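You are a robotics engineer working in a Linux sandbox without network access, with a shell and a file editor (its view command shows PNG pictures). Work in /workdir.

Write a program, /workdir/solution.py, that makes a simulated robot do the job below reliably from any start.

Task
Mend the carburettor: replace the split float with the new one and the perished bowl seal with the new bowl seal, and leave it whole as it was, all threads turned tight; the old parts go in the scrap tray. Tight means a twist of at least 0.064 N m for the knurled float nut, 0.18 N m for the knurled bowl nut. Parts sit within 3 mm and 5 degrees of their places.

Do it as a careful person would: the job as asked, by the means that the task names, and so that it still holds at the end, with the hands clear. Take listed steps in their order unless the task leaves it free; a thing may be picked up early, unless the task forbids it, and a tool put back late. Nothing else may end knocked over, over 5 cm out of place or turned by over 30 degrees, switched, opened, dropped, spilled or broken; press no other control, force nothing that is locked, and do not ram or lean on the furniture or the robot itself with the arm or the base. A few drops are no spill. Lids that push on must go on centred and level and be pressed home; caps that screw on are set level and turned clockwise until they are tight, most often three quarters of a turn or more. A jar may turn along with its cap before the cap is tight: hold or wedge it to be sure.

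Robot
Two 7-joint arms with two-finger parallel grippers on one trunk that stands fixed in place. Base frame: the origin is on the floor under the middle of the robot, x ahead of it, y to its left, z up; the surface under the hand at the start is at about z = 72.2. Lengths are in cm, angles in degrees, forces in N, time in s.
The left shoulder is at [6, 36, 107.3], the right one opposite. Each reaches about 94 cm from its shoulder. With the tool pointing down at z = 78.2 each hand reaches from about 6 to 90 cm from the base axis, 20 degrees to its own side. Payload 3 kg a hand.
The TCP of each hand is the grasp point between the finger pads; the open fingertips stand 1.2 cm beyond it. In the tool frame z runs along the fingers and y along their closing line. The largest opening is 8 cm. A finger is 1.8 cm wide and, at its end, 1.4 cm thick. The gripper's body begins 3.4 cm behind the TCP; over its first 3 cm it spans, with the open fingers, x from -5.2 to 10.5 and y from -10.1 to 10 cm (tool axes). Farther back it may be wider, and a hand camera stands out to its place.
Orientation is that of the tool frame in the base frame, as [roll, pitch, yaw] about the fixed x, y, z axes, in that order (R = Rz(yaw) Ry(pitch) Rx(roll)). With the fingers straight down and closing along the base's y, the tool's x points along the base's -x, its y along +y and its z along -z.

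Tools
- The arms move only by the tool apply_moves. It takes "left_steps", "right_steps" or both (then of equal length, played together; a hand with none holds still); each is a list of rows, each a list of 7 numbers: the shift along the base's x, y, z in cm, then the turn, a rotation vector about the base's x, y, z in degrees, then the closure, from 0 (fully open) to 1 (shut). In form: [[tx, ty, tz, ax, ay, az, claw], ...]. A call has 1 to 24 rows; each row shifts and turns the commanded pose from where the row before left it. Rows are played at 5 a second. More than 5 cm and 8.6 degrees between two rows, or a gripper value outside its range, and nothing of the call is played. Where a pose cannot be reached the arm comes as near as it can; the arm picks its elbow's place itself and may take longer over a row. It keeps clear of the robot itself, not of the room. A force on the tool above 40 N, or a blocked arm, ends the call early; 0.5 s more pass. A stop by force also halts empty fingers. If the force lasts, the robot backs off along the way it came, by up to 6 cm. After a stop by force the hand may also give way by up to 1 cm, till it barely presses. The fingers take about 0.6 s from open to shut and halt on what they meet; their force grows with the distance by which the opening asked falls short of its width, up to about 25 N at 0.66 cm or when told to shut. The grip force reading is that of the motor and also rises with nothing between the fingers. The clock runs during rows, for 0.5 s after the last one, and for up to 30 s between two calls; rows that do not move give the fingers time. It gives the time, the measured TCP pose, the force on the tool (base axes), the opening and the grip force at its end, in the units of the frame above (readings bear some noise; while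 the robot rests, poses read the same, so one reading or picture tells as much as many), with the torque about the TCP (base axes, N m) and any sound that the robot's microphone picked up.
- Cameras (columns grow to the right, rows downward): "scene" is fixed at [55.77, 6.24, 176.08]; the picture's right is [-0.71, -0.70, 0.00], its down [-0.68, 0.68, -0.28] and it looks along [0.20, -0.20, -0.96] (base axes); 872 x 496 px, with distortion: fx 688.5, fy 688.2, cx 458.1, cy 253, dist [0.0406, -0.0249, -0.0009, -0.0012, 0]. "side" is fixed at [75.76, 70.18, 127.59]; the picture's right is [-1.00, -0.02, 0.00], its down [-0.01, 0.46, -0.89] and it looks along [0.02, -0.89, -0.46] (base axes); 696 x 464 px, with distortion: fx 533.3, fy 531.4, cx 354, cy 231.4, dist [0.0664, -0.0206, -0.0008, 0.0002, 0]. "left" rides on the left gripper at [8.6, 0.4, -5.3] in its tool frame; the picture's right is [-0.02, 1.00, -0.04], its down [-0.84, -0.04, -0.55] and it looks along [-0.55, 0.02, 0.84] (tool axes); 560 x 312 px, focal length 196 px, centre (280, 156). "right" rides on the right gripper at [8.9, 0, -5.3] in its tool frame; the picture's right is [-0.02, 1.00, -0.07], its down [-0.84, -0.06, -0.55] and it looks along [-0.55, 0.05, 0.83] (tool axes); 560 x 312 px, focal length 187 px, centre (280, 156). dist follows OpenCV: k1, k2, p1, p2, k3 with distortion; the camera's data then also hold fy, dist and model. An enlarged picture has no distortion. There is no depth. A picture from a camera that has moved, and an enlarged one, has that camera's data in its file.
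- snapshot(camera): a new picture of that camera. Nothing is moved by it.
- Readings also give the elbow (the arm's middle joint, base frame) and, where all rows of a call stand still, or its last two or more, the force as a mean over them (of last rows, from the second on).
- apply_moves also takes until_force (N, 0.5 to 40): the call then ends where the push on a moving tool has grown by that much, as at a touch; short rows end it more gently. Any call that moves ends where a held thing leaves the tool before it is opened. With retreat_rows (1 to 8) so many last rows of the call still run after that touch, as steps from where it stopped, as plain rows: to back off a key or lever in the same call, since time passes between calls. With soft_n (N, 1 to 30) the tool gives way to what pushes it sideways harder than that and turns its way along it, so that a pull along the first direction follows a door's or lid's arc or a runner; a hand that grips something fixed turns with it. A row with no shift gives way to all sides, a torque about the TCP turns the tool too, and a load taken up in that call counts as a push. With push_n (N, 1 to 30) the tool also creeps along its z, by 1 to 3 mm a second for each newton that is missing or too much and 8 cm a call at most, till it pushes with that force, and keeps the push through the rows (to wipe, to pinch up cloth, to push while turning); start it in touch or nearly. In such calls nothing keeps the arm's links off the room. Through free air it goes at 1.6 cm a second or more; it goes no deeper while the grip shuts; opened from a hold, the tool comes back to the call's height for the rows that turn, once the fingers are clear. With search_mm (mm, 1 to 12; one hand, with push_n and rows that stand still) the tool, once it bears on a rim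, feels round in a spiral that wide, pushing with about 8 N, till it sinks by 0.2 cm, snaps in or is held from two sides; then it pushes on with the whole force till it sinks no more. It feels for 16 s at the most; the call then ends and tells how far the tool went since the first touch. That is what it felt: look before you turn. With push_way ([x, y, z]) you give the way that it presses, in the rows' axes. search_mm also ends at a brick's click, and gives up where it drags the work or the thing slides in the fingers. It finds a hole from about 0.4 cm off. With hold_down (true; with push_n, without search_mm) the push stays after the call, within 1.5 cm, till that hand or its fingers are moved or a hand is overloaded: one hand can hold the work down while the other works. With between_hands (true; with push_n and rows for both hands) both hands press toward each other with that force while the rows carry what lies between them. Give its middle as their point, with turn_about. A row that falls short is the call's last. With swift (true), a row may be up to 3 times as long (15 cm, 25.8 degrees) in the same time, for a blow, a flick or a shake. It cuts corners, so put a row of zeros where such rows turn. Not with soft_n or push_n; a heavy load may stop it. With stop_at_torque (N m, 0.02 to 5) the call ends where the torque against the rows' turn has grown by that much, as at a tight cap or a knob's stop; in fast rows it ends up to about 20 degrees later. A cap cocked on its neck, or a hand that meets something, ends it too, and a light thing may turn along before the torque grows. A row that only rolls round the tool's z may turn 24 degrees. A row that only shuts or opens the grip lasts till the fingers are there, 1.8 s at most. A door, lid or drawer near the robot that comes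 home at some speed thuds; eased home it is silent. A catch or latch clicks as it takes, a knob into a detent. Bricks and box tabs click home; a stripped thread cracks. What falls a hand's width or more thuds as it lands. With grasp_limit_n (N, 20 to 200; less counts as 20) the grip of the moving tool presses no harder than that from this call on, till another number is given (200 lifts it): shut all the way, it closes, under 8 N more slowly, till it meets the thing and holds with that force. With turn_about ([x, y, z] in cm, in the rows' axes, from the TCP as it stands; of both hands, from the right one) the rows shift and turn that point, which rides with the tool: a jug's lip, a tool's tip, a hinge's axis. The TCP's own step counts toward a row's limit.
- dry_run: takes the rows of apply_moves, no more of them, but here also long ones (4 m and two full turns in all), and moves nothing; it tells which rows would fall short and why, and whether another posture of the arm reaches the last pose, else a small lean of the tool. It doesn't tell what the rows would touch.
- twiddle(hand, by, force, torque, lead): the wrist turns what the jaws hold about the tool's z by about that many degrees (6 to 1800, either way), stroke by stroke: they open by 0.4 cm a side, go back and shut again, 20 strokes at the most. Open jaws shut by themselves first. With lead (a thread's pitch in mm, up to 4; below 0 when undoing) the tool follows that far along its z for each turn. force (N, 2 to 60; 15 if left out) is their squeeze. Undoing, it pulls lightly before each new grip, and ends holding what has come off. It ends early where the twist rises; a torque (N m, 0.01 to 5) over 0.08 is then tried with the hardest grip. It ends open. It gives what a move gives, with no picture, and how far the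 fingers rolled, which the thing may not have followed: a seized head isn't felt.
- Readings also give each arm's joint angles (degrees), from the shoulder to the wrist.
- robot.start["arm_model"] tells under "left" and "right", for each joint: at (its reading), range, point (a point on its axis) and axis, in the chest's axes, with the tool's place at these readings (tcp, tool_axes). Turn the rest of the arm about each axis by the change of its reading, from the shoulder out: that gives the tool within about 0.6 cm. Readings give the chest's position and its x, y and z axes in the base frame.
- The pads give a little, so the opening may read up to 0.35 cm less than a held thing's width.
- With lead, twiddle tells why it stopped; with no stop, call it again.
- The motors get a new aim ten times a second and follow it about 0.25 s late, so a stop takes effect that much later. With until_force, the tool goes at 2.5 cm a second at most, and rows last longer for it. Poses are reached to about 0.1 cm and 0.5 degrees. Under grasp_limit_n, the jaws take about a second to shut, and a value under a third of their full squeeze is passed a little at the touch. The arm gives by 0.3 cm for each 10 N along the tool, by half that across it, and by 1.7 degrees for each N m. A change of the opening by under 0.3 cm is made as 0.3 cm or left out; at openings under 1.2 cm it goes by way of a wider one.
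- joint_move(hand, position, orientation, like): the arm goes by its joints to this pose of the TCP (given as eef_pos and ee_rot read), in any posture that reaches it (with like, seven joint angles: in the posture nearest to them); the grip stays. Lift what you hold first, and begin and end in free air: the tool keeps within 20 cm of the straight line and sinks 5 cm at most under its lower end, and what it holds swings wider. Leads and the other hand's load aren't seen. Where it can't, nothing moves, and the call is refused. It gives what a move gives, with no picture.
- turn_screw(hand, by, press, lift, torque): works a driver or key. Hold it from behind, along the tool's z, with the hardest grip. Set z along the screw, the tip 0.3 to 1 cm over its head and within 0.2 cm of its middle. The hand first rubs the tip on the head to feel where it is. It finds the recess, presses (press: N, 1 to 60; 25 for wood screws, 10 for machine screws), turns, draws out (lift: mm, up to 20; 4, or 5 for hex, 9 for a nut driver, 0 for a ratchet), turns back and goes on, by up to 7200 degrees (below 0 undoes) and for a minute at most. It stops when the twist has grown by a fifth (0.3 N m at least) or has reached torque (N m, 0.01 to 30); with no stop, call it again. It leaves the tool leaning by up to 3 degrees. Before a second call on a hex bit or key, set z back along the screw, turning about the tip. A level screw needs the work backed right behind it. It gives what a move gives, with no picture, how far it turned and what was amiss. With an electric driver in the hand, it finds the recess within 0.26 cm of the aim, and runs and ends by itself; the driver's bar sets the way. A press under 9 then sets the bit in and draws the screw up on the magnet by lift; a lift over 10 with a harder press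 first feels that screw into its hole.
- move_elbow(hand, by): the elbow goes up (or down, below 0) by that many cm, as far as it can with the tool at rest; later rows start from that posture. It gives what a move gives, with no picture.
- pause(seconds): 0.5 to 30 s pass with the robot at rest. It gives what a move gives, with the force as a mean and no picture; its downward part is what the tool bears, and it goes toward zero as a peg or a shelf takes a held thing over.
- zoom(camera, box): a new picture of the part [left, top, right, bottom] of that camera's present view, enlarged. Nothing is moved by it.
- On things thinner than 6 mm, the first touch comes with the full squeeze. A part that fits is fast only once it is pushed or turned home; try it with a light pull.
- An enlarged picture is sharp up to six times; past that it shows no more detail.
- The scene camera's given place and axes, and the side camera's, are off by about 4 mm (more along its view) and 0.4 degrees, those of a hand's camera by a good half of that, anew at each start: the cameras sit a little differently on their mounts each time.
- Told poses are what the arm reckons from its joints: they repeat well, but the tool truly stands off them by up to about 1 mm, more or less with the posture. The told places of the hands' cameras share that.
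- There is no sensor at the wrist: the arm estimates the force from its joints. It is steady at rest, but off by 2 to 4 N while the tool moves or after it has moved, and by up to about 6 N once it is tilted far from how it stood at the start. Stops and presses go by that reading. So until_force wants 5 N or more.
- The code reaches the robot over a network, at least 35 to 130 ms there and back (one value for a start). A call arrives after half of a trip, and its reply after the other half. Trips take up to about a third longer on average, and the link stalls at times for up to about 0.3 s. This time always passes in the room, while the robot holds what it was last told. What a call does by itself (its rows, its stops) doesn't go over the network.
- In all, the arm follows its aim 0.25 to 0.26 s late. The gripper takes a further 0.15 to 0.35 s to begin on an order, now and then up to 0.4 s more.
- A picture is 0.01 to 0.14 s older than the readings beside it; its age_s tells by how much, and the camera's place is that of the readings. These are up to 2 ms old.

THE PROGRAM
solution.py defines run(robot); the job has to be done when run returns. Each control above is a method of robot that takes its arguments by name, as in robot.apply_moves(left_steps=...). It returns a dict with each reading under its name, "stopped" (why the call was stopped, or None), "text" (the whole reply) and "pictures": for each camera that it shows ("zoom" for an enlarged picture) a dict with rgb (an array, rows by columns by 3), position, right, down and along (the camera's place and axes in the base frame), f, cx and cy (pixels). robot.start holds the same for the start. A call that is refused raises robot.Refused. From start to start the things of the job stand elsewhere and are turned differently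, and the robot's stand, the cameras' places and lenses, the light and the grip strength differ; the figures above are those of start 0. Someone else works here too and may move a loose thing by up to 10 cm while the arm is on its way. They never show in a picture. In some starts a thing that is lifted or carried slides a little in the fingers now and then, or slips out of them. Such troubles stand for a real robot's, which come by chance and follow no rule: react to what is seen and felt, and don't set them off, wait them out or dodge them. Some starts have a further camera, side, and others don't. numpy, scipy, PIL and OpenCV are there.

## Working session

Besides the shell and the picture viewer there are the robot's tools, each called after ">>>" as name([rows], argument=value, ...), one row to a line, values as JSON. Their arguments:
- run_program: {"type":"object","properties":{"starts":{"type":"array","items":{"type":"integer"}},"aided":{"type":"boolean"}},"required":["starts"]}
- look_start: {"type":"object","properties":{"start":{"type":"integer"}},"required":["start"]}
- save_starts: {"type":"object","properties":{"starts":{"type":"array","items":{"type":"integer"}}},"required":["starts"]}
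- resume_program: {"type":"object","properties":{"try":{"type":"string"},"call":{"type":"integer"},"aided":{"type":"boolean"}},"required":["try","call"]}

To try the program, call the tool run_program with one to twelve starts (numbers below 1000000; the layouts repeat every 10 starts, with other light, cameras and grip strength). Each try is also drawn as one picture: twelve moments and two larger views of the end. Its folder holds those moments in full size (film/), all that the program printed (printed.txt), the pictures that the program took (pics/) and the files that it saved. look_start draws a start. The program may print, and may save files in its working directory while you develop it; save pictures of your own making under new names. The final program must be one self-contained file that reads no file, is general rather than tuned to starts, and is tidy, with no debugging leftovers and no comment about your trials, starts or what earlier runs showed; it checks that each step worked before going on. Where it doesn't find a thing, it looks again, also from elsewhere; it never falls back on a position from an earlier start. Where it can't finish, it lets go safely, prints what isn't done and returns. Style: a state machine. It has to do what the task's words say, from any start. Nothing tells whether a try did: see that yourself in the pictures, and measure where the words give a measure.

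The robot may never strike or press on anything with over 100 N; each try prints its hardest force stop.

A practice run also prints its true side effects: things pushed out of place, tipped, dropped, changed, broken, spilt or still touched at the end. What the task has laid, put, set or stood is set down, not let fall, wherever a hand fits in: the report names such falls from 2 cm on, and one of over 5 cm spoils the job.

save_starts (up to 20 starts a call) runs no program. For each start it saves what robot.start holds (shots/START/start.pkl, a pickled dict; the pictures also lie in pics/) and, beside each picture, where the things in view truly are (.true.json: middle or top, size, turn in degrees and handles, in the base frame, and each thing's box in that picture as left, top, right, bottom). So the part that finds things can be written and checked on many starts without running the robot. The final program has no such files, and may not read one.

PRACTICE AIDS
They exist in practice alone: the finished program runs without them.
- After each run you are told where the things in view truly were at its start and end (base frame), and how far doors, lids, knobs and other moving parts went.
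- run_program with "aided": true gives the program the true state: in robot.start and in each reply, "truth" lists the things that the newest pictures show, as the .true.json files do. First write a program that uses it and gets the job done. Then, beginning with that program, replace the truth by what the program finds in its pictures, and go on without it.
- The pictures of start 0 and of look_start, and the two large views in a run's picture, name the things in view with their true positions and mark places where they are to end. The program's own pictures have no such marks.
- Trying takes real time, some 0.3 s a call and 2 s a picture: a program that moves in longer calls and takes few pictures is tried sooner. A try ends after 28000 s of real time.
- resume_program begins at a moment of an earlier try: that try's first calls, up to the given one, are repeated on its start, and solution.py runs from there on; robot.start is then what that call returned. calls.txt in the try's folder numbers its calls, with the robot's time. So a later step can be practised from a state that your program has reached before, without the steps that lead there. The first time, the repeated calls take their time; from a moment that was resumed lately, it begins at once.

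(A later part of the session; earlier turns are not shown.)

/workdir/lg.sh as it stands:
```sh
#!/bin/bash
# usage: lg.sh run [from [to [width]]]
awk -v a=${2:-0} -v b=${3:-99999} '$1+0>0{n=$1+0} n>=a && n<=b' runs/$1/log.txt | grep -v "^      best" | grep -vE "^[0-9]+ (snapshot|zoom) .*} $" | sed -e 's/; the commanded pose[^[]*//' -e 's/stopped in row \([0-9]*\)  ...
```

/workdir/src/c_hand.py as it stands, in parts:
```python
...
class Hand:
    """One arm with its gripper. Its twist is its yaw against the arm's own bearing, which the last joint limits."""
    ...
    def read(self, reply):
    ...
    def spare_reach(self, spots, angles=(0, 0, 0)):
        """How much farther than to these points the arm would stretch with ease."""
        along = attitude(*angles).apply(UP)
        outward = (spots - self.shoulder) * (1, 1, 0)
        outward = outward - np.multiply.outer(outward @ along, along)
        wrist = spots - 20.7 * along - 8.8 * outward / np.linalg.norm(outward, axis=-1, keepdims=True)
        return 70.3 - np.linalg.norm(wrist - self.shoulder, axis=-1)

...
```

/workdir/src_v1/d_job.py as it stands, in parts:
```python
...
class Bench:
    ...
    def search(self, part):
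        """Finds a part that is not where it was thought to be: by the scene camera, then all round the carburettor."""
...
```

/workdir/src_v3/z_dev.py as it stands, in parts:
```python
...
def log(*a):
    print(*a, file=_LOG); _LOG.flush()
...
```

View /workdir/v/a.png

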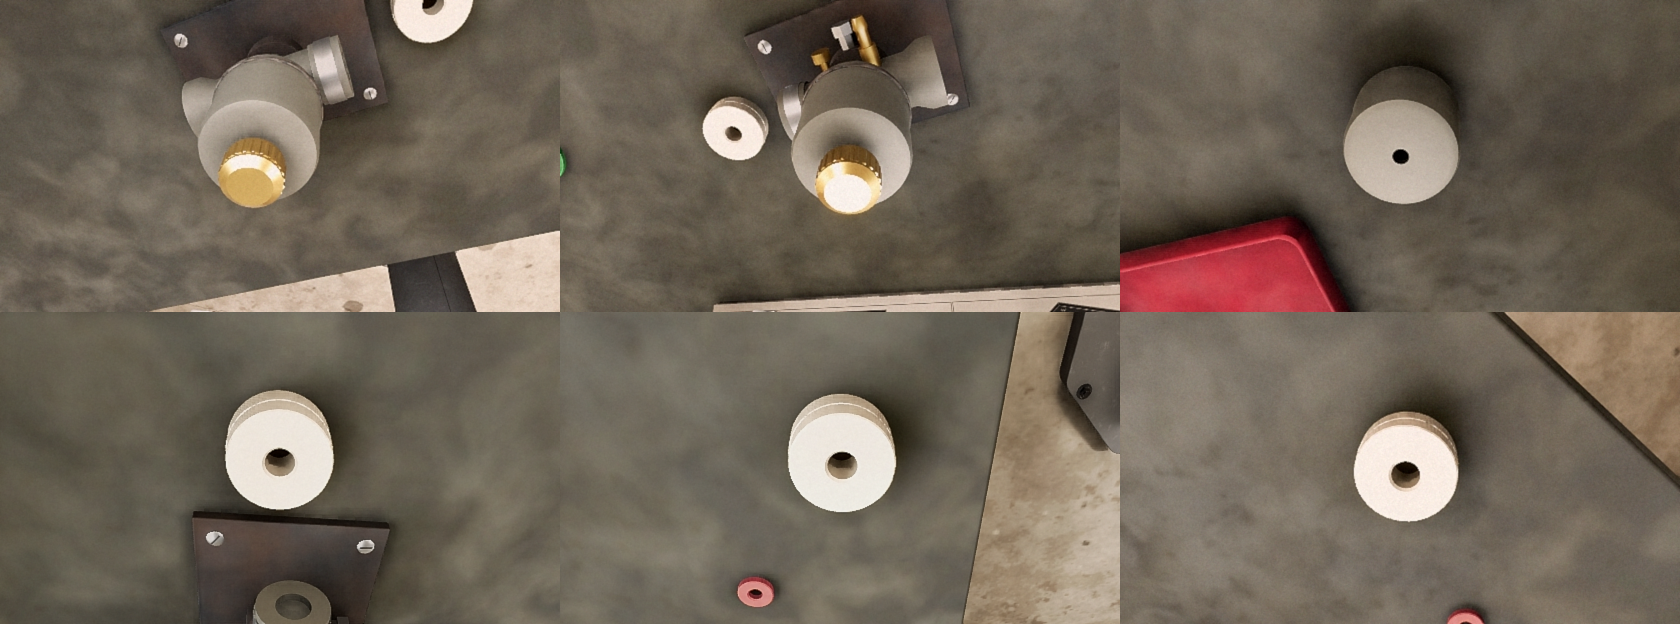

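>>> run_program(starts=[0,1,2,3,4,5,6,7,8,9,11,13], aided=true)

```text
start 0: the program ran to its end; ended at 1115 s after 580 calls; force stops 0; side effects: none; picture: runs/046_start0/film.png
truly, at the start (base frame, cm): new bowl seal middle [72.4, -37.3, 72.4], turned -91.0 degrees; new float middle [78.5, -31.0, 73.0], turned -96.0 degrees; float bowl middle [71.2, -14.6, 80.7], turned -105.0 degrees; knurled bowl nut middle [71.2, -14.6, 83.9], turned 50.0 degrees; perished bowl seal middle [71.2, -14.6, 78.6], turned -105.0 degrees; carb scrap top [88.2, 11.3, 72.6], turned -113.0 degrees
truly, at the end (base frame, cm): new bowl seal middle [71.1, -14.6, 78.6], turned -72.0 degrees; new float middle [71.3, -14.6, 80.1], turned 127.0 degrees; float bowl middle [71.1, -14.6, 80.7], turned -129.0 degrees; knurled bowl nut middle [71.2, -14.6, 83.8], turned 5.0 degrees; split float middle [85.7, 8.5, 73.3], turned -111.0 degrees; perished bowl seal middle [88.8, 14.4, 72.8], turned -72.0 degrees; carb scrap top [88.0, 11.4, 72.6], turned -113.0 degrees
INJECT fibre washer 2.3 27.3 | 105 Trouble in 'take off the fibre washer': the part slipped out of the fingers
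INJECT float bowl 3.9 18.0 | INJECT float nut 14.0 0.0 | 189 Trouble in 'take off the float nut': the part slipped out of the fingers
INJECT perished bowl seal 10.0 0.4 | 264 Trouble in 'take off the perished seal': the part slipped out of the fingers
INJECT float bowl 9.1 0.0 | 511 Trouble in 'start the bowl nut': the part slipped out of the fingers
The carburettor is mended, and the old parts are in the scrap tray.
real 1395

start 1: the program ran to its end; ended at 1007 s after 520 calls; force stops 0; side effects: none; picture: runs/046_start1/film.png
truly, at the start (base frame, cm): new bowl seal middle [79.2, -23.8, 71.6], turned -63.0 degrees; new float middle [70.2, -28.8, 72.2], turned -82.0 degrees; float bowl middle [74.6, -3.4, 80.2], turned -95.0 degrees; knurled bowl nut middle [74.6, -3.4, 83.5], turned -95.0 degrees; perished bowl seal middle [74.6, -3.4, 78.0], turned -95.0 degrees; carb scrap top [84.7, 21.8, 71.8], turned -111.0 degrees; scrap tray middle [84.7, 21.8, 72.5], turned -111.0 degrees; leaflet middle [100.5, -18.2, 84.2], turned -84.0 degrees
truly, at the end (base frame, cm): new bowl seal middle [74.7, -3.5, 78.0], turned -28.0 degrees; new float middle [74.5, -3.5, 79.6], turned -62.0 degrees; float bowl middle [74.6, -3.5, 80.3], turned -96.0 degrees; knurled bowl nut middle [74.6, -3.4, 83.5], turned -6.0 degrees; split float middle [82.1, 18.8, 72.6], turned -58.0 degrees; perished bowl seal middle [85.4, 25.2, 72.0], turned -135.0 degrees; carb scrap top [84.7, 21.8, 71.8], turned -111.0 degrees
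INJECT bowl nut 3.8 18.3 | 447 Trouble in 'start the bowl nut': the part slipped out of the fingers
The carburettor is mended, and the old parts are in the scrap tray.
real 1221

start 2: the program ran to its end; ended at 964 s after 517 calls; force stops 0; side effects: none; picture: runs/046_start2/film.png
truly, at the start (base frame, cm): new bowl seal middle [72.9, -16.9, 72.5], turned -98.0 degrees; new float middle [75.3, 0.1, 73.1], turned -109.0 degrees; float bowl middle [73.9, 9.5, 81.3], turned -87.0 degrees; fibre washer middle [73.9, 9.5, 83.5], turned -87.0 degrees; knurled bowl nut middle [73.9, 9.5, 84.6], turned -87.0 degrees; perished bowl seal middle [73.9, 9.5, 79.0], turned -87.0 degrees; carb scrap top [81.5, 40.5, 72.7], turned -74.0 degrees
truly, at the end (base frame, cm): new bowl seal middle [74.0, 9.4, 79.0], turned -76.0 degrees; new float middle [74.0, 9.4, 80.6], turned -84.0 degrees; float bowl middle [74.0, 9.4, 81.3], turned 18.0 degrees; fibre washer middle [74.0, 9.5, 83.5], turned -89.0 degrees; knurled bowl nut middle [73.9, 9.5, 84.6], turned -35.0 degrees; split float middle [80.4, 36.7, 73.5], turned 131.0 degrees; perished bowl seal middle [79.2, 43.4, 72.9], turned 101.0 degrees; carb scrap top [81.5, 40.5, 72.7], turned -74.0 degrees
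INJECT float bowl 13.5 0.0 | 104 Trouble in 'take off the bowl': the part slipped out of the fingers
INJECT float bowl 6.1 17.3 | 395 Trouble in 'fit the bowl': the part slipped out of the fingers
The carburettor is mended, and the old parts are in the scrap tray.
real 1180

start 3: the program ran to its end; ended at 1078 s after 586 calls; force stops 0; side effects: none; picture: runs/046_start3/film.png
truly, at the start (base frame, cm): new bowl seal middle [68.9, -19.8, 73.1], turned -70.0 degrees; new float middle [67.4, -6.0, 73.7], turned -85.0 degrees; float bowl middle [72.3, 8.7, 82.4], turned -88.0 degrees; fibre washer middle [72.3, 8.7, 84.8], turned -88.0 degrees; knurled bowl nut middle [72.3, 8.7, 85.9], turned 173.0 degrees; perished bowl seal middle [72.3, 8.7, 80.0], turned -88.0 degrees; carb scrap top [79.0, 36.0, 73.2], turned -102.0 degrees
truly, at the end (base frame, cm): new bowl seal middle [72.3, 8.6, 80.0], turned -51.0 degrees; new float middle [72.3, 8.7, 81.7], turned -54.0 degrees; float bowl middle [72.3, 8.7, 82.4], turned -58.0 degrees; fibre washer middle [72.3, 8.6, 84.8], turned -90.0 degrees; knurled bowl nut middle [72.3, 8.7, 85.8], turned 175.0 degrees; split float middle [77.9, 32.7, 74.1], turned 109.0 degrees; perished bowl seal middle [80.2, 39.7, 73.4], turned -133.0 degrees; carb scrap top [79.0, 36.0, 73.2], turned -102.0 degrees
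214 Trouble in 'scrap the perished seal': the part slipped out of the fingers
331 Trouble in 'fit the new float': the fingers shut to 0.0 cm instead of on the new float
INJECT fibre washer 3.6 25.4 | 493 Trouble in 'fit the fibre washer': the part slipped out of the fingers
The carburettor is mended, and the old parts are in the scrap tray.
real 1295

start 4: the program ran to its end; ended at 973 s after 528 calls; force stops 0; side effects: none; picture: runs/046_start4/film.png
truly, at the start (base frame, cm): new bowl seal middle [73.2, -4.2, 72.9], turned -104.0 degrees; new float middle [78.4, 13.4, 73.5], turned -132.0 degrees; float bowl middle [72.4, 20.6, 81.8], turned -79.0 degrees; knurled bowl nut middle [72.4, 20.6, 85.1], turned 38.0 degrees; perished bowl seal middle [72.4, 20.6, 79.5], turned -79.0 degrees; carb scrap top [75.2, 51.0, 73.1], turned -67.0 degrees; scrap tray middle [75.2, 51.0, 73.7], turned -67.0 degrees
truly, at the end (base frame, cm): new bowl seal middle [72.5, 20.6, 79.5], turned -86.0 degrees; new float middle [72.5, 20.6, 81.1], turned -166.0 degrees; float bowl middle [72.5, 20.6, 81.8], turned -19.0 degrees; knurled bowl nut middle [72.4, 20.6, 85.1], turned -116.0 degrees; split float middle [74.6, 46.9, 73.9], turned 66.0 degrees; perished bowl seal middle [72.6, 53.3, 73.3], turned -22.0 degrees; carb scrap top [75.2, 50.9, 73.1], turned -67.0 degrees
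INJECT split float 12.5 0.1 | 168 Trouble in 'take off the split float': the part slipped out of the fingers
INJECT split float 5.0 19.9 | 188 Trouble in 'scrap the split float': the part slipped out of the fingers
203 Trouble in 'scrap the split float': the fingers shut to 0.0 cm instead of on the split float
INJECT new float 9.0 9.2 | 294 Trouble in 'fit the new float': the part slipped out of the fingers
INJECT bowl nut 13.4 0.0 | The carburettor is mended, and the old parts are in the scrap tray.
real 1198

start 5: the program ran to its end; ended at 968 s after 516 calls; force stops 2, the hardest at 53 N; side effects: none; picture: runs/046_start5/film.png
truly, at the start (base frame, cm): new bowl seal middle [77.1, -29.1, 72.7], turned -109.0 degrees; new float middle [64.2, -29.9, 73.3], turned -91.0 degrees; float bowl middle [74.0, -7.5, 81.5], turned -99.0 degrees; fibre washer middle [74.0, -7.5, 83.8], turned -99.0 degrees; knurled bowl nut middle [74.0, -7.5, 84.8], turned -99.0 degrees; perished bowl seal middle [74.0, -7.5, 79.3], turned -99.0 degrees; carb scrap top [88.2, 16.1, 72.9], turned -88.0 degrees; scrap tray middle [88.2, 16.1, 73.7], turned -88.0 degrees
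truly, at the end (base frame, cm): new bowl seal middle [74.0, -7.5, 79.3], turned -93.0 degrees; new float middle [74.0, -7.5, 80.9], turned -74.0 degrees; float bowl middle [74.0, -7.5, 81.5], turned -101.0 degrees; fibre washer middle [74.0, -7.4, 83.8], turned -93.0 degrees; knurled bowl nut middle [74.0, -7.5, 84.8], turned 56.0 degrees; split float middle [87.5, 12.7, 73.8], turned -95.0 degrees; perished bowl seal middle [87.9, 19.8, 73.1], turned -39.0 degrees; carb scrap top [88.2, 16.1, 72.9], turned -88.0 degrees
INJECT fibre washer 1.3 32.8 | INJECT float nut 1.2 39.4 | INJECT split float 2.4 18.5 | INJECT perished bowl seal 1.8 18.5 | 227 Trouble in 'take off the perished seal': the part slipped out of the fingers
Trouble in 'take off the perished seal': the part slipped out of the fingers
247 Trouble in 'scrap the perished seal': the fingers shut to 0.0 cm instead of on the perished bowl seal
The carburettor is mended, and the old parts are in the scrap tray.
real 1168

start 6: the program ran to its end; ended at 973 s after 594 calls; force stops 0; side effects: carb old seal on the floor; carb old seal was dropped, not set down; picture: runs/046_start6/film.png
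truly, at the start (base frame, cm): new bowl seal middle [70.4, -26.7, 73.0], turned -88.0 degrees; new float middle [78.1, -20.3, 73.6], turned -144.0 degrees; float bowl middle [74.8, -0.8, 82.1], turned -95.0 degrees; fibre washer middle [74.8, -0.8, 84.4], turned -95.0 degrees; knurled bowl nut middle [74.8, -0.8, 85.6], turned 88.0 degrees; perished bowl seal middle [74.8, -0.8, 79.7], turned -95.0 degrees; carb scrap top [85.9, 28.4, 73.1], turned -92.0 degrees
truly, at the end (base frame, cm): new bowl seal middle [70.4, -26.7, 73.0], turned -88.0 degrees; new float middle [78.1, -20.3, 73.6], turned -144.0 degrees; float bowl middle [70.2, -40.9, 74.9], turned -127.0 degrees; fibre washer middle [64.2, -16.9, 73.0], turned -104.0 degrees; knurled float nut middle [82.7, -35.0, 73.3], turned 168.0 degrees; knurled bowl nut middle [76.4, -28.5, 73.6], turned 138.0 degrees; split float middle [83.6, 25.7, 74.0], turned -33.0 degrees; perished bowl seal middle [42.5, 56.8, 3.7], turned 90.0 degrees; carb scrap top [85.9, 28.4, 73.1], turned -92.0 degrees
INJECT bowl nut 3.8 32.9 | 84 Trouble in 'take off the bowl nut': the part slipped out of the fingers
INJECT perished bowl seal 12.8 18.1 | 216 Trouble in 'take off the perished seal': the part slipped out of the fingers
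305 Trouble in 'take off the perished seal': the right hand does not reach [74.7 -0.8 80.3]
311 Trouble in 'take off the perished seal': the right hand does not reach [74.7 -0.8 80.3]
319 Trouble in 'take off the perished seal': the fingers shut to 5.37 cm instead of on the perished bowl seal
409 Trouble in 'take off the perished seal': the fingers shut to 5.37 cm instead of on the perished bowl seal
499 Trouble in 'take off the perished seal': the fingers shut to 5.37 cm instead of on the perished bowl seal
589 Trouble in 'take off the perished seal': the fingers shut to 5.39 cm instead of on the perished bowl seal
Not done: take off the perished seal, scrap the perished seal, lay on the new seal, press the new seal home, fit the new float, start the float nut, tighten the float nut, fit the bowl, fit the fibre washer, start the bowl nut, tighten the bowl nut, take the hands away
real 1133

start 7: the program ran to its end; ended at 1014 s after 563 calls; force stops 0; side effects: none; picture: runs/046_start7/film.png
truly, at the start (base frame, cm): new bowl seal middle [73.5, -24.8, 73.2], turned -85.0 degrees; new float middle [65.0, -23.9, 73.8], turned -87.0 degrees; float bowl middle [72.6, -8.5, 82.5], turned -99.0 degrees; fibre washer middle [72.6, -8.5, 85.0], turned -99.0 degrees; knurled bowl nut middle [72.6, -8.5, 86.1], turned 164.0 degrees; perished bowl seal middle [72.6, -8.5, 80.1], turned -99.0 degrees; carb scrap top [87.3, 18.7, 73.3], turned -83.0 degrees
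truly, at the end (base frame, cm): new bowl seal middle [72.7, -8.4, 80.1], turned -113.0 degrees; new float middle [72.6, -8.6, 81.8], turned -76.0 degrees; float bowl middle [72.6, -8.5, 82.5], turned -101.0 degrees; fibre washer middle [72.7, -8.5, 85.0], turned -93.0 degrees; knurled bowl nut middle [72.6, -8.5, 86.0], turned -114.0 degrees; split float middle [85.0, 15.5, 74.2], turned -36.0 degrees; perished bowl seal middle [85.5, 22.6, 73.5], turned -175.0 degrees; carb scrap top [87.3, 18.7, 73.3], turned -83.0 degrees
72 Trouble in 'take off the bowl nut': the part slipped out of the fingers
INJECT fibre washer 1.2 27.9 | INJECT float nut 2.0 35.3 | INJECT perished bowl seal 12.1 19.4 | 244 Trouble in 'take off the perished seal': the part slipped out of the fingers
397 Trouble in 'fit the bowl': the part slipped out of the fingers
The carburettor is mended, and the old parts are in the scrap tray.
real 1263

start 8: the program ran to its end; ended at 1103 s after 544 calls; force stops 0; side effects: none; picture: runs/046_start8/film.png
truly, at the start (base frame, cm): new bowl seal middle [68.2, -29.1, 71.7], turned -69.0 degrees; new float middle [84.3, -12.5, 72.3], turned -110.0 degrees; float bowl middle [73.8, 0.5, 80.6], turned -95.0 degrees; knurled bowl nut middle [73.8, 0.5, 83.9], turned -95.0 degrees; perished bowl seal middle [73.8, 0.5, 78.3], turned -95.0 degrees; carb scrap top [84.0, 27.1, 71.9], turned -103.0 degrees
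truly, at the end (base frame, cm): new bowl seal middle [73.8, 0.5, 78.3], turned -131.0 degrees; new float middle [73.8, 0.5, 79.9], turned -129.0 degrees; float bowl middle [73.8, 0.5, 80.6], turned -95.0 degrees; knurled bowl nut middle [73.8, 0.5, 83.9], turned -43.0 degrees; split float middle [81.8, 23.3, 72.7], turned -42.0 degrees; perished bowl seal middle [83.9, 29.9, 72.1], turned -138.0 degrees; carb scrap top [83.9, 26.9, 71.9], turned -103.0 degrees
INJECT new bowl seal 12.4 2.8 | 269 Trouble in 'lay on the new seal': the part slipped out of the fingers
288 Trouble in 'press the new seal home': the part slipped out of the fingers
311 Trouble in 'press the new seal home': the new bowl seal lay askew
The carburettor is mended, and the old parts are in the scrap tray.
real 1337

start 9: the program ran to its end; ended at 950 s after 478 calls; force stops 0; side effects: none; picture: runs/046_start9/film.png
truly, at the start (base frame, cm): new bowl seal middle [80.2, -4.8, 71.2], turned -112.0 degrees; new float middle [70.8, -2.6, 71.8], turned -96.0 degrees; float bowl middle [73.7, 13.8, 80.0], turned -84.0 degrees; fibre washer middle [73.7, 13.8, 82.3], turned -84.0 degrees; knurled bowl nut middle [73.7, 13.8, 83.4], turned -76.0 degrees; perished bowl seal middle [73.7, 13.8, 77.7], turned -84.0 degrees; carb scrap top [81.5, 43.9, 71.4], turned -90.0 degrees
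truly, at the end (base frame, cm): new bowl seal middle [73.8, 13.8, 77.7], turned -84.0 degrees; new float middle [73.7, 13.8, 79.4], turned -64.0 degrees; float bowl middle [73.8, 13.8, 80.0], turned -13.0 degrees; fibre washer middle [73.7, 13.8, 82.3], turned -86.0 degrees; knurled bowl nut middle [73.7, 13.8, 83.3], turned -176.0 degrees; split float middle [79.9, 40.0, 72.2], turned 115.0 degrees; perished bowl seal middle [80.6, 47.0, 71.6], turned -104.0 degrees; carb scrap top [81.5, 43.9, 71.4], turned -90.0 degrees
INJECT fibre washer 1.9 28.5 | 89 Trouble in 'take off the fibre washer': the part slipped out of the fingers
INJECT float bowl 15.5 0.0 | 103 Trouble in 'take off the bowl': the part slipped out of the fingers
INJECT float nut 11.6 0.1 | The carburettor is mended, and the old parts are in the scrap tray.
real 1150

start 11: the program ran to its end; ended at 966 s after 508 calls; force stops 0; side effects: none; picture: runs/046_start11/film.png
truly, at the start (base frame, cm): new bowl seal middle [79.2, -23.8, 71.6], turned -63.0 degrees; new float middle [70.2, -28.8, 72.2], turned -82.0 degrees; float bowl middle [74.6, -3.4, 80.2], turned -95.0 degrees; knurled bowl nut middle [74.6, -3.4, 83.5], turned -95.0 degrees; perished bowl seal middle [74.6, -3.4, 78.0], turned -95.0 degrees; carb scrap top [84.7, 21.9, 71.8], turned -111.0 degrees; scrap tray middle [84.7, 21.9, 72.5], turned -111.0 degrees
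truly, at the end (base frame, cm): new bowl seal middle [74.7, -3.4, 78.0], turned -107.0 degrees; new float middle [74.6, -3.4, 79.6], turned -62.0 degrees; float bowl middle [74.6, -3.4, 80.3], turned -178.0 degrees; knurled bowl nut middle [74.6, -3.4, 83.5], turned -133.0 degrees; split float middle [82.3, 18.4, 72.6], turned -43.0 degrees; perished bowl seal middle [85.7, 24.7, 72.0], turned -88.0 degrees; carb scrap top [84.8, 21.8, 71.8], turned -111.0 degrees
INJECT float bowl 5.8 25.9 | 116 Trouble in 'take off the bowl': the part slipped out of the fingers
INJECT perished bowl seal 11.8 18.2 | 242 Trouble in 'take off the perished seal': the part slipped out of the fingers
INJECT bowl nut 13.8 0.0 | The carburettor is mended, and the old parts are in the scrap tray.
real 1219

start 13: the program ran to its end; ended at 1111 s after 592 calls; force stops 0; side effects: none; picture: runs/046_start13/film.png
truly, at the start (base frame, cm): new bowl seal middle [68.9, -19.8, 73.1], turned -70.0 degrees; new float middle [67.4, -6.0, 73.7], turned -85.0 degrees; float bowl middle [72.3, 8.7, 82.4], turned -88.0 degrees; fibre washer middle [72.3, 8.7, 84.8], turned -88.0 degrees; knurled bowl nut middle [72.3, 8.7, 85.9], turned 173.0 degrees; perished bowl seal middle [72.3, 8.7, 80.0], turned -88.0 degrees; carb scrap top [78.9, 36.0, 73.2], turned -102.0 degrees
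truly, at the end (base frame, cm): new bowl seal middle [72.3, 8.7, 80.0], turned -42.0 degrees; new float middle [72.3, 8.7, 81.7], turned -53.0 degrees; float bowl middle [72.4, 8.6, 82.4], turned -88.0 degrees; fibre washer middle [72.3, 8.6, 84.8], turned -89.0 degrees; knurled bowl nut middle [72.3, 8.7, 85.8], turned 151.0 degrees; split float middle [77.4, 32.7, 74.1], turned 109.0 degrees; perished bowl seal middle [79.7, 39.7, 73.4], turned -23.0 degrees; carb scrap top [78.9, 36.0, 73.2], turned -102.0 degrees
INJECT bowl nut 1.2 19.3 | 199 Trouble in 'take off the perished seal': the part slipped out of the fingers
INJECT perished bowl seal 12.1 20.5 | 231 Trouble in 'take off the perished seal': the part slipped out of the fingers
INJECT new bowl seal 2.3 23.3 | 288 Trouble in 'lay on the new seal': the part slipped out of the fingers
INJECT float nut 15.5 0.1 | 382 Trouble in 'start the float nut': the part slipped out of the fingers
The carburettor is mended, and the old parts are in the scrap tray.
real 1333
```

```bash
cd /workdir && Q=F ./lg.sh 046_start6 300 306 230; echo; ./lg.sh 046_start5 222 248 230; echo; grep -n "passed its" runs/046_start5/log.txt | cut -c1-120; ./lg.sh 046_start8 268 290 230
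```

```text
300 travel<ring_on_stud<level_seal R n1 d[0.04,0.01,-0.03] o8.0  p [72.48,2.61,90.89] a [123.8,-35.1,-0.4] w 8.01 q [36,54,4,62,-41,71,-70]  
  RING 0.52 [74.54,-0.99] (80,24)
303 travel<grip_across<level_seal R n4 d[2.26,-3.43,0] o6.6  p [73.45,0.62,90.9] a [108.9,-43.9,0.1] w 6.6 q [53,80,-54,30,10,91,-77] right hand out of reach,approached as far as the arm can: row 4 (row 4: the arm is stretched; sh
304 travel<grip_across<level_seal R n1 d[1.28,-1.45,0] o6.6  p [73.88,-0.06,90.75] a [108.6,-43.9,0.2] w 6.6 q [50,82,-53,25,10,93,-77] right hand out of reach,approached as far as the arm can: row 1 (row 1: the arm is stretched; 
305 travel<grip_across<level_seal R n1 d[0.85,-0.77,0.15] o6.6  p [73.98,-0.39,90.82] a [108,-43.9,0.2] w 6.6 q [50,82,-53,25,10,93,-76] right hand out of reach,approached as far as the arm can: row 1 (row 1: the arm is stretched;
!!!!! TROUBLE take off the perished seal the right hand does not reach [74.7 -0.8 80.3]
===== take off the perished seal call 305 axis [74.77,-0.82] table 72.76 size 1.102 front 174.0 real 655
306 travel<ring_on_stud<level_seal R n4 d[-1.52,2.99,0.08] o8.0  p [72.47,2.57,90.91] a [124.2,-34.9,-0.2] w 8.01 q [66,65,-49,64,9,64,-90]  

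222 move<travel<set_down R n2 d[0.01,0.01,5.6] o0.0  p [73.97,-8.67,88.58] a [92.8,44.5,-0.2] F [-2.1,-0.3,2.7] w 2.45   [OS [74,-8.3,88.5] t86 y-172]
223 travel<set_down<put_aside R n22 d[-14.49,-10.42,-8.58] o0.0  p [59.52,-19.13,79.99] a [127.6,-39.9,0.2] F [0,0.4,-0.1] w 2.45   [OS [59.6,-19.2,79.6] t2 y-96]
224 move<set_down<put_aside R n2 d[-0.01,0.02,-2.73] o0.0  p [59.44,-19.08,77.24] a [127.6,-39.8,0.2] F [-1.1,0.5,1.4] w 2.45   [OS [59.5,-19.1,76.9] t2 y-96]
  INJECT OS row 9 ['play','follow','feel','lower','lower']
227 feel<lower<lower R n12 d[0.03,-0.01,-2.9] o0.0 uf5.0 p [59.53,-19.07,74.36] a [128.2,-39.8,0.4] F [0,-0.1,-0.3] w 0.38 r1 the force on the tool passed its limit at 40 N (the readings are from after the stop)[OS [59.4,-18.9,72.
!!!!! TROUBLE take off the perished seal the part slipped out of the fingers
228 grip<recover<<module> R n1 d[0,0,0] o0.0  p [59.54,-19.2,74.45] a [128.2,-39.8,0.4] F [0.3,0,-0.4] w 1.75 r1 the force on the tool passed its limit at 53 N (the readings are from after the stop)[OS [60.2,-18.3,72.7] t0 y-95]
229 move<travel<set_down R n1 d[0,0,2.01] o0.0  p [59.54,-19.09,76.44] a [128.2,-39.8,0.4] F [0,-1.2,0.8] w 0.0  
230 grip<recover<<module> R n1 d[0,0,0] o0.0  p [59.54,-19.09,76.44] a [128.2,-39.8,0.4] F [0.1,-1.2,0.7] w 0.0  
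231 grip<release<recover R n1 d[0,0,0] o0.9  p [59.54,-19.09,76.44] a [128.2,-39.8,0.4] F [0,-1.2,0.8] w 1.01  
232 feel<recover R n8 d[0,0.01,3] o0.9 uf20 p [59.52,-19.09,79.4] a [128.2,-39.8,0.4] F [-1.1,-0.8,-0.8] w 1.01  
233 move<rise<recover R n5 d[-0.01,0,10.7] o0.9  p [59.47,-19.14,90.09] a [128.3,-39.8,0.5] F [-0.3,-0.4,-1.1] w 1.01  
===== take off the perished seal call 233 axis [73.95,-7.51] table 72.53 size 1.057 front 172.0 real 505
234 travel<look_for<search_table R n19 d[0.04,0.03,0.02] o8.0  p [59.56,-19.14,90.12] a [17.2,-0.2,0.1] F [-0.3,0.4,0.8] w 7.97  
  SPOT OS 0.89 table [60.24,-18.32] floor 0.0  None
===== scrap the perished seal call 236 axis [73.95,-7.51] table 72.53 size 1.057 front 172.0 real 510
237 move<rise<park R n3 d[0.01,-0.02,6] o8.0  p [59.54,-19.1,96.09] a [17.5,-0.2,-0] F [-0.3,-0.2,0.6] w 7.97  
238 swing<park<travel R n1 d[0,0,0] o8.0 {'position': [40.468271355427284,-42.07768621834256,105.3],'orientation': [180,0,170],'like': [-10,-34.2,0,154.1,0,62,0]} p [40.43,-42.07,105.27] a [-9.9,-0.1,0] F [0.8,-0.7,0.8] w 7.97  
239 swing<travel<approach L n1 d[0,0,0] o8.0 {'position': [49.02462184581305,-10.020451051948484,105.3],'orientation': [180,0,133.073069692053],'like': [46.92693030794701,16.200000000000003,0,100.9,0,62,0]} p [49,-10.08,105.26] a 
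240 travel<approach<pick L n24 d[0,0,-15.14] o2.5  p [49,-10.01,90.17] a [155.5,-0.3,-0.1] F [0.7,0.6,-2.5] w 2.47  
241 travel<approach<pick L n5 d[9.76,-10.35,0] o2.5  p [58.8,-20.34,90.14] a [144.6,0.3,-0] F [-0.6,-0.3,-0.4] w 2.47  
  SPOT OS 0.86 table [59.96,-17.9] floor 0.0  None
244 move<pick<fetch L n7 d[-0.3,0.36,-12.89] o2.5  p [58.52,-20.03,77.28] a [144.7,0.1,0] F [0.2,-0.3,-1] w 2.47   [OS [60.3,-18.4,72.7] t0 y-95]
245 feel<lower<lower L n12 d[-0.02,0.01,-2.92] o2.5 uf5.0 p [58.53,-20.03,74.4] a [144.7,0.1,0] F [1.7,1.1,-1.1] w 2.47   [OS [68.6,-22.6,72.7] t0 y-91]
246 feel<lower<pick L n10 d[-0.03,0.01,-1.42] o2.5 uf5.0 p [58.53,-20.03,73.77] a [144.7,0.1,0] F [1.1,1.2,-0.6] w 2.47 r7 TOUCH
247 grip<hold<pick L n1 d[0,0,0] o0.0  p [58.53,-20.04,73.77] a [144.7,0.1,0] F [1.4,1,-0.4] w 0.0  
!!!!! TROUBLE scrap the perished seal the fingers shut to 0.0 cm instead of on the OS
248 feel<recover L n8 d[0,-0,3] o0.0 uf20 p [58.5,-20.04,76.79] a [144.7,0.1,0] F [-1.6,-1.4,-2.1] w 0.0  

257:227 402.9 feel<lower<lower R n12 d[0.03, -0.01, -2.9] o0.0 {'until_force': 5.0} p [59.53, -19.07, 74.36] a [128.2, -
259:228 403.5 grip<recover<<module> R n1 d[0.0, 0.0, 0.0] o0.0  p [59.54, -19.2, 74.45] a [128.2, -39.8, 0.4] F [0.3, 0.
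269 feel<lower<lay_seal R n22 d[0.03,0.01,-5.46] o0.0 uf5.0 p [71.39,-0.85,83.89] a [118.1,0.1,-13.2] F [-0.5,0.6,2.7] w 0.0   [NS [73,0.3,78.6] t38 y-55]
!!!!! TROUBLE lay on the new seal the part slipped out of the fingers
270 grip<recover<<module> R n1 d[0,0,0] o0.0  p [71.39,-0.85,83.89] a [118.1,0.1,-13.2] F [-0.4,0.5,2.8] w 0.0  
271 grip<release<recover R n1 d[0,0,0] o0.9  p [71.39,-0.85,83.89] a [118.1,0.1,-13.2] F [-0.4,0.5,2.8] w 0.99  
272 feel<recover R n8 d[0,0,3] o0.9 uf20 p [71.39,-0.79,86.98] a [118.1,0.1,-13.2] F [-1.3,1.5,-0.1] w 0.99  
273 move<rise<recover R n1 d[0,0.03,2.3] o0.9  p [71.39,-0.72,89.19] a [118.1,0.1,-13.1] F [0.3,1.2,1.2] w 0.99  
===== lay on the new seal call 273 axis [73.79,0.53] table 71.54 size 1.066 front 176.0 real 666
274 travel<ring_on_stud<search_carburettor R n8 d[-0.03,4.62,0.02] o8.0  p [71.32,3.91,89.34] a [126.1,-34.9,0.1] F [1,0,1] w 8.01  
  RING 0.7 [73.06,0.4] (200,40)
===== press the new seal home call 276 axis [73.79,0.53] table 71.54 size 1.066 front 176.0 real 672
277 travel<ring_on_stud<press_seal R n1 d[0.02,-0.02,-0.05] o8.0  p [71.35,3.87,89.2] a [126.1,-34.9,0.1] F [1.3,0.7,0.1] w 8.01  
  RING 0.71 [73.06,0.4] (200,40)
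280 travel<ring_on_stud<level_seal R n1 d[0.01,-0,0.02] o8.0  p [71.35,3.87,89.2] a [126.1,-35.4,-0.1] F [0.6,0.5,-0.4] w 8.01  
  RING 0.71 [73.06,0.4] (200,40)
283 travel<grip_across<level_seal R n21 d[1.63,-3.47,0.02] o6.4  p [72.99,0.38,89.2] a [-160.1,-43.9,-0.1] F [0.8,0.4,1.2] w 6.4  
284 move<grip_across<level_seal R n2 d[-0,0.01,-3.42] o6.4  p [73.01,0.35,85.86] a [-160.1,-44,-0.1] F [0.1,1.2,1.9] w 6.4  
285 feel<lower<grip_across R n24 d[-0.01,0.02,-5.82] o6.4 uf5.0 p [73,0.4,80.09] a [-160.1,-43.9,-0.1] F [0.6,0.1,0.5] w 6.4  
286 feel<lower<grip_across R n5 d[-0,0,-1.21] o6.4 uf5.0 p [72.97,0.39,78.87] a [-160.1,-43.9,-0.1] F [0.8,-0.6,1.3] w 6.4  
287 grip<hold<grip_across R n1 d[0,0,0] o0.0  p [73.02,0.3,78.87] a [-160.1,-43.9,0] F [-0.2,-3.7,1.9] w 5.5   [NS [72.9,0.3,78.6] t38 y-54]
288 feel<level_seal<press_seal R n8 d[0.02,-0.05,3.01] o0.0 uf15 p [72.99,0.29,81.86] a [-160.2,-43.7,0] F [0.7,-1,0.7] w 3.19   [NS [72.5,0.1,80.8] t44 y-59]
!!!!! TROUBLE press the new seal home the part slipped out of the fingers
289 grip<recover<<module> R n1 d[0,0,0] o0.0  p [73,0.34,81.87] a [-160.2,-43.6,0.1] F [2,-0.2,-0.1] w 3.3   [NS [72.5,0.1,80.7] t43 y-59]
290 grip<release<recover R n1 d[0,0,0] o4.2  p [73.05,0.33,81.91] a [-160.1,-43.6,0.1] F [0.2,-0.3,0.4] w 4.36   [NS [72.4,0.1,80.7] t41 y-59]
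```

```bash
cd /workdir && cat > an5.py <<'EOF'
import re, glob, numpy as np
exec(open('src/a_head.py').read()+open('src/b_vision.py').read()+open('src/c_hand.py').read())
H={}
for s,sg in (('L',-1),('R',1)):
    h=Hand.__new__(Hand); h.sign=sg; h.shoulder=np.array([6,-36*sg,107.3]); H[s]=h
print('limit',H['R'].spare_reach(np.array([73.98,-0.39,90.82]),(108,-43.9,0)),H['R'].spare_reach(np.array([73.45,0.62,90.9]),(108.9,-43.9,0)))
from collections import defaultdict
W=defaultdict(lambda:(99,))
for f in sorted(glob.glob('runs/045*/log.txt')):
    for l in open(f):
        m=re.search(r'^\d+ \S+ (\S+) ([LR]) n\d+ .* p (\[.*?\]) a (\[.*?\]) F .* q (\[.*?\])',l)
        if m:
            p,a,q=[np.array(eval(m[i])) for i in (3,4,5)]
            W[m[1]]=min(W[m[1]],(round(float(H[m[2]].spare_reach(p,a)),1),f[9:16],p.tolist(),a.tolist(),int(q[3]),'out of reach' in l))
for k,v in sorted(W.items(),key=lambda kv:kv[1])[:22]: print(k,v)
EOF
python3 an5.py; grep -c "out of reach" runs/04[56]*/log.txt | grep -v ":0"
```

```text
limit -1.6616069886471365 -1.6556742313611323
grip<hold<pick (-0.2, 'start28', [84.5, -12.76, 73.45], [177.0, -13.8, 0.2], 49, False)
feel<lower<pick (-0.1, 'start28', [84.49, -12.76, 73.43], [177.0, -13.8, 0.2], 49, False)
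grip<release<scrap (0.1, 'start28', [83.24, 27.65, 73.16], [168.1, -0.1, 0.0], 51, False)
feel<lower<set_down (0.1, 'start28', [83.3, 27.67, 73.16], [168.1, -0.1, 0.0], 51, False)
feel<lower<lower (0.3, 'start28', [83.24, 27.59, 73.79], [168.1, -0.1, -0.1], 52, False)
travel<opposite_views<measure (0.4, 'start26', [75.98, -0.83, 92.74], [-153.1, 0.2, -0.2], 54, False)
move<pick<shift (0.5, 'start28', [84.39, -12.76, 76.24], [177.0, -13.8, 0.2], 54, False)
move<travel<set_down (0.5, 'start28', [84.46, -12.77, 76.16], [177.0, -13.8, 0.1], 54, False)
travel<set_down<scrap (0.6, 'start28', [83.27, 27.65, 75.89], [168.1, -0.1, -0.2], 54, False)
move<pick<fetch (0.9, 'start28', [82.95, 44.52, 76.36], [34.6, 0.1, 0.1], 58, False)
move<rise<park (0.9, 'start28', [83.24, 27.63, 95.24], [168.1, -0.1, 0.0], 57, False)
grip<hold<grip_across (1.0, 'start26', [74.87, -0.99, 79.64], [124.5, -39.9, 0.6], 58, False)
feel<lower<grip_across (1.1, 'start26', [74.89, -0.94, 79.66], [124.1, -39.9, 0.0], 58, False)
grip<pick<fetch (1.3, 'start23', [67.59, -9.81, 74.96], [33.0, -0.1, 0.1], 60, False)
grip<release<put_aside (1.4, 'start27', [67.09, 10.36, 75.06], [57.4, -0.1, -0.0], 60, False)
move<rise<scrap (1.4, 'start28', [83.23, 27.67, 89.16], [168.1, -0.1, 0.0], 59, False)
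move<rise<travel (1.6, 'start26', [74.63, -0.85, 92.6], [26.5, -0.3, 0.2], 62, False)
move<rise<recover (1.6, 'start26', [74.73, -0.84, 90.95], [162.4, -0.0, 0.5], 61, False)
travel<straddle<unscrew (1.6, 'start26', [74.75, -0.78, 91.01], [108.7, -0.0, 0.2], 61, False)
feel<press_seal (1.6, 'start26', [74.76, -0.62, 81.45], [124.4, -35.1, -0.1], 61, False)
grip<grip_nut<unscrew (1.6, 'start26', [74.77, -0.72, 84.4], [-70.3, -0.2, -0.5], 61, False)
travel<straddle<remove (1.6, 'start26', [74.79, -0.78, 90.95], [27.1, -0.1, -0.1], 61, False)
runs/046_start6/log.txt:6
```

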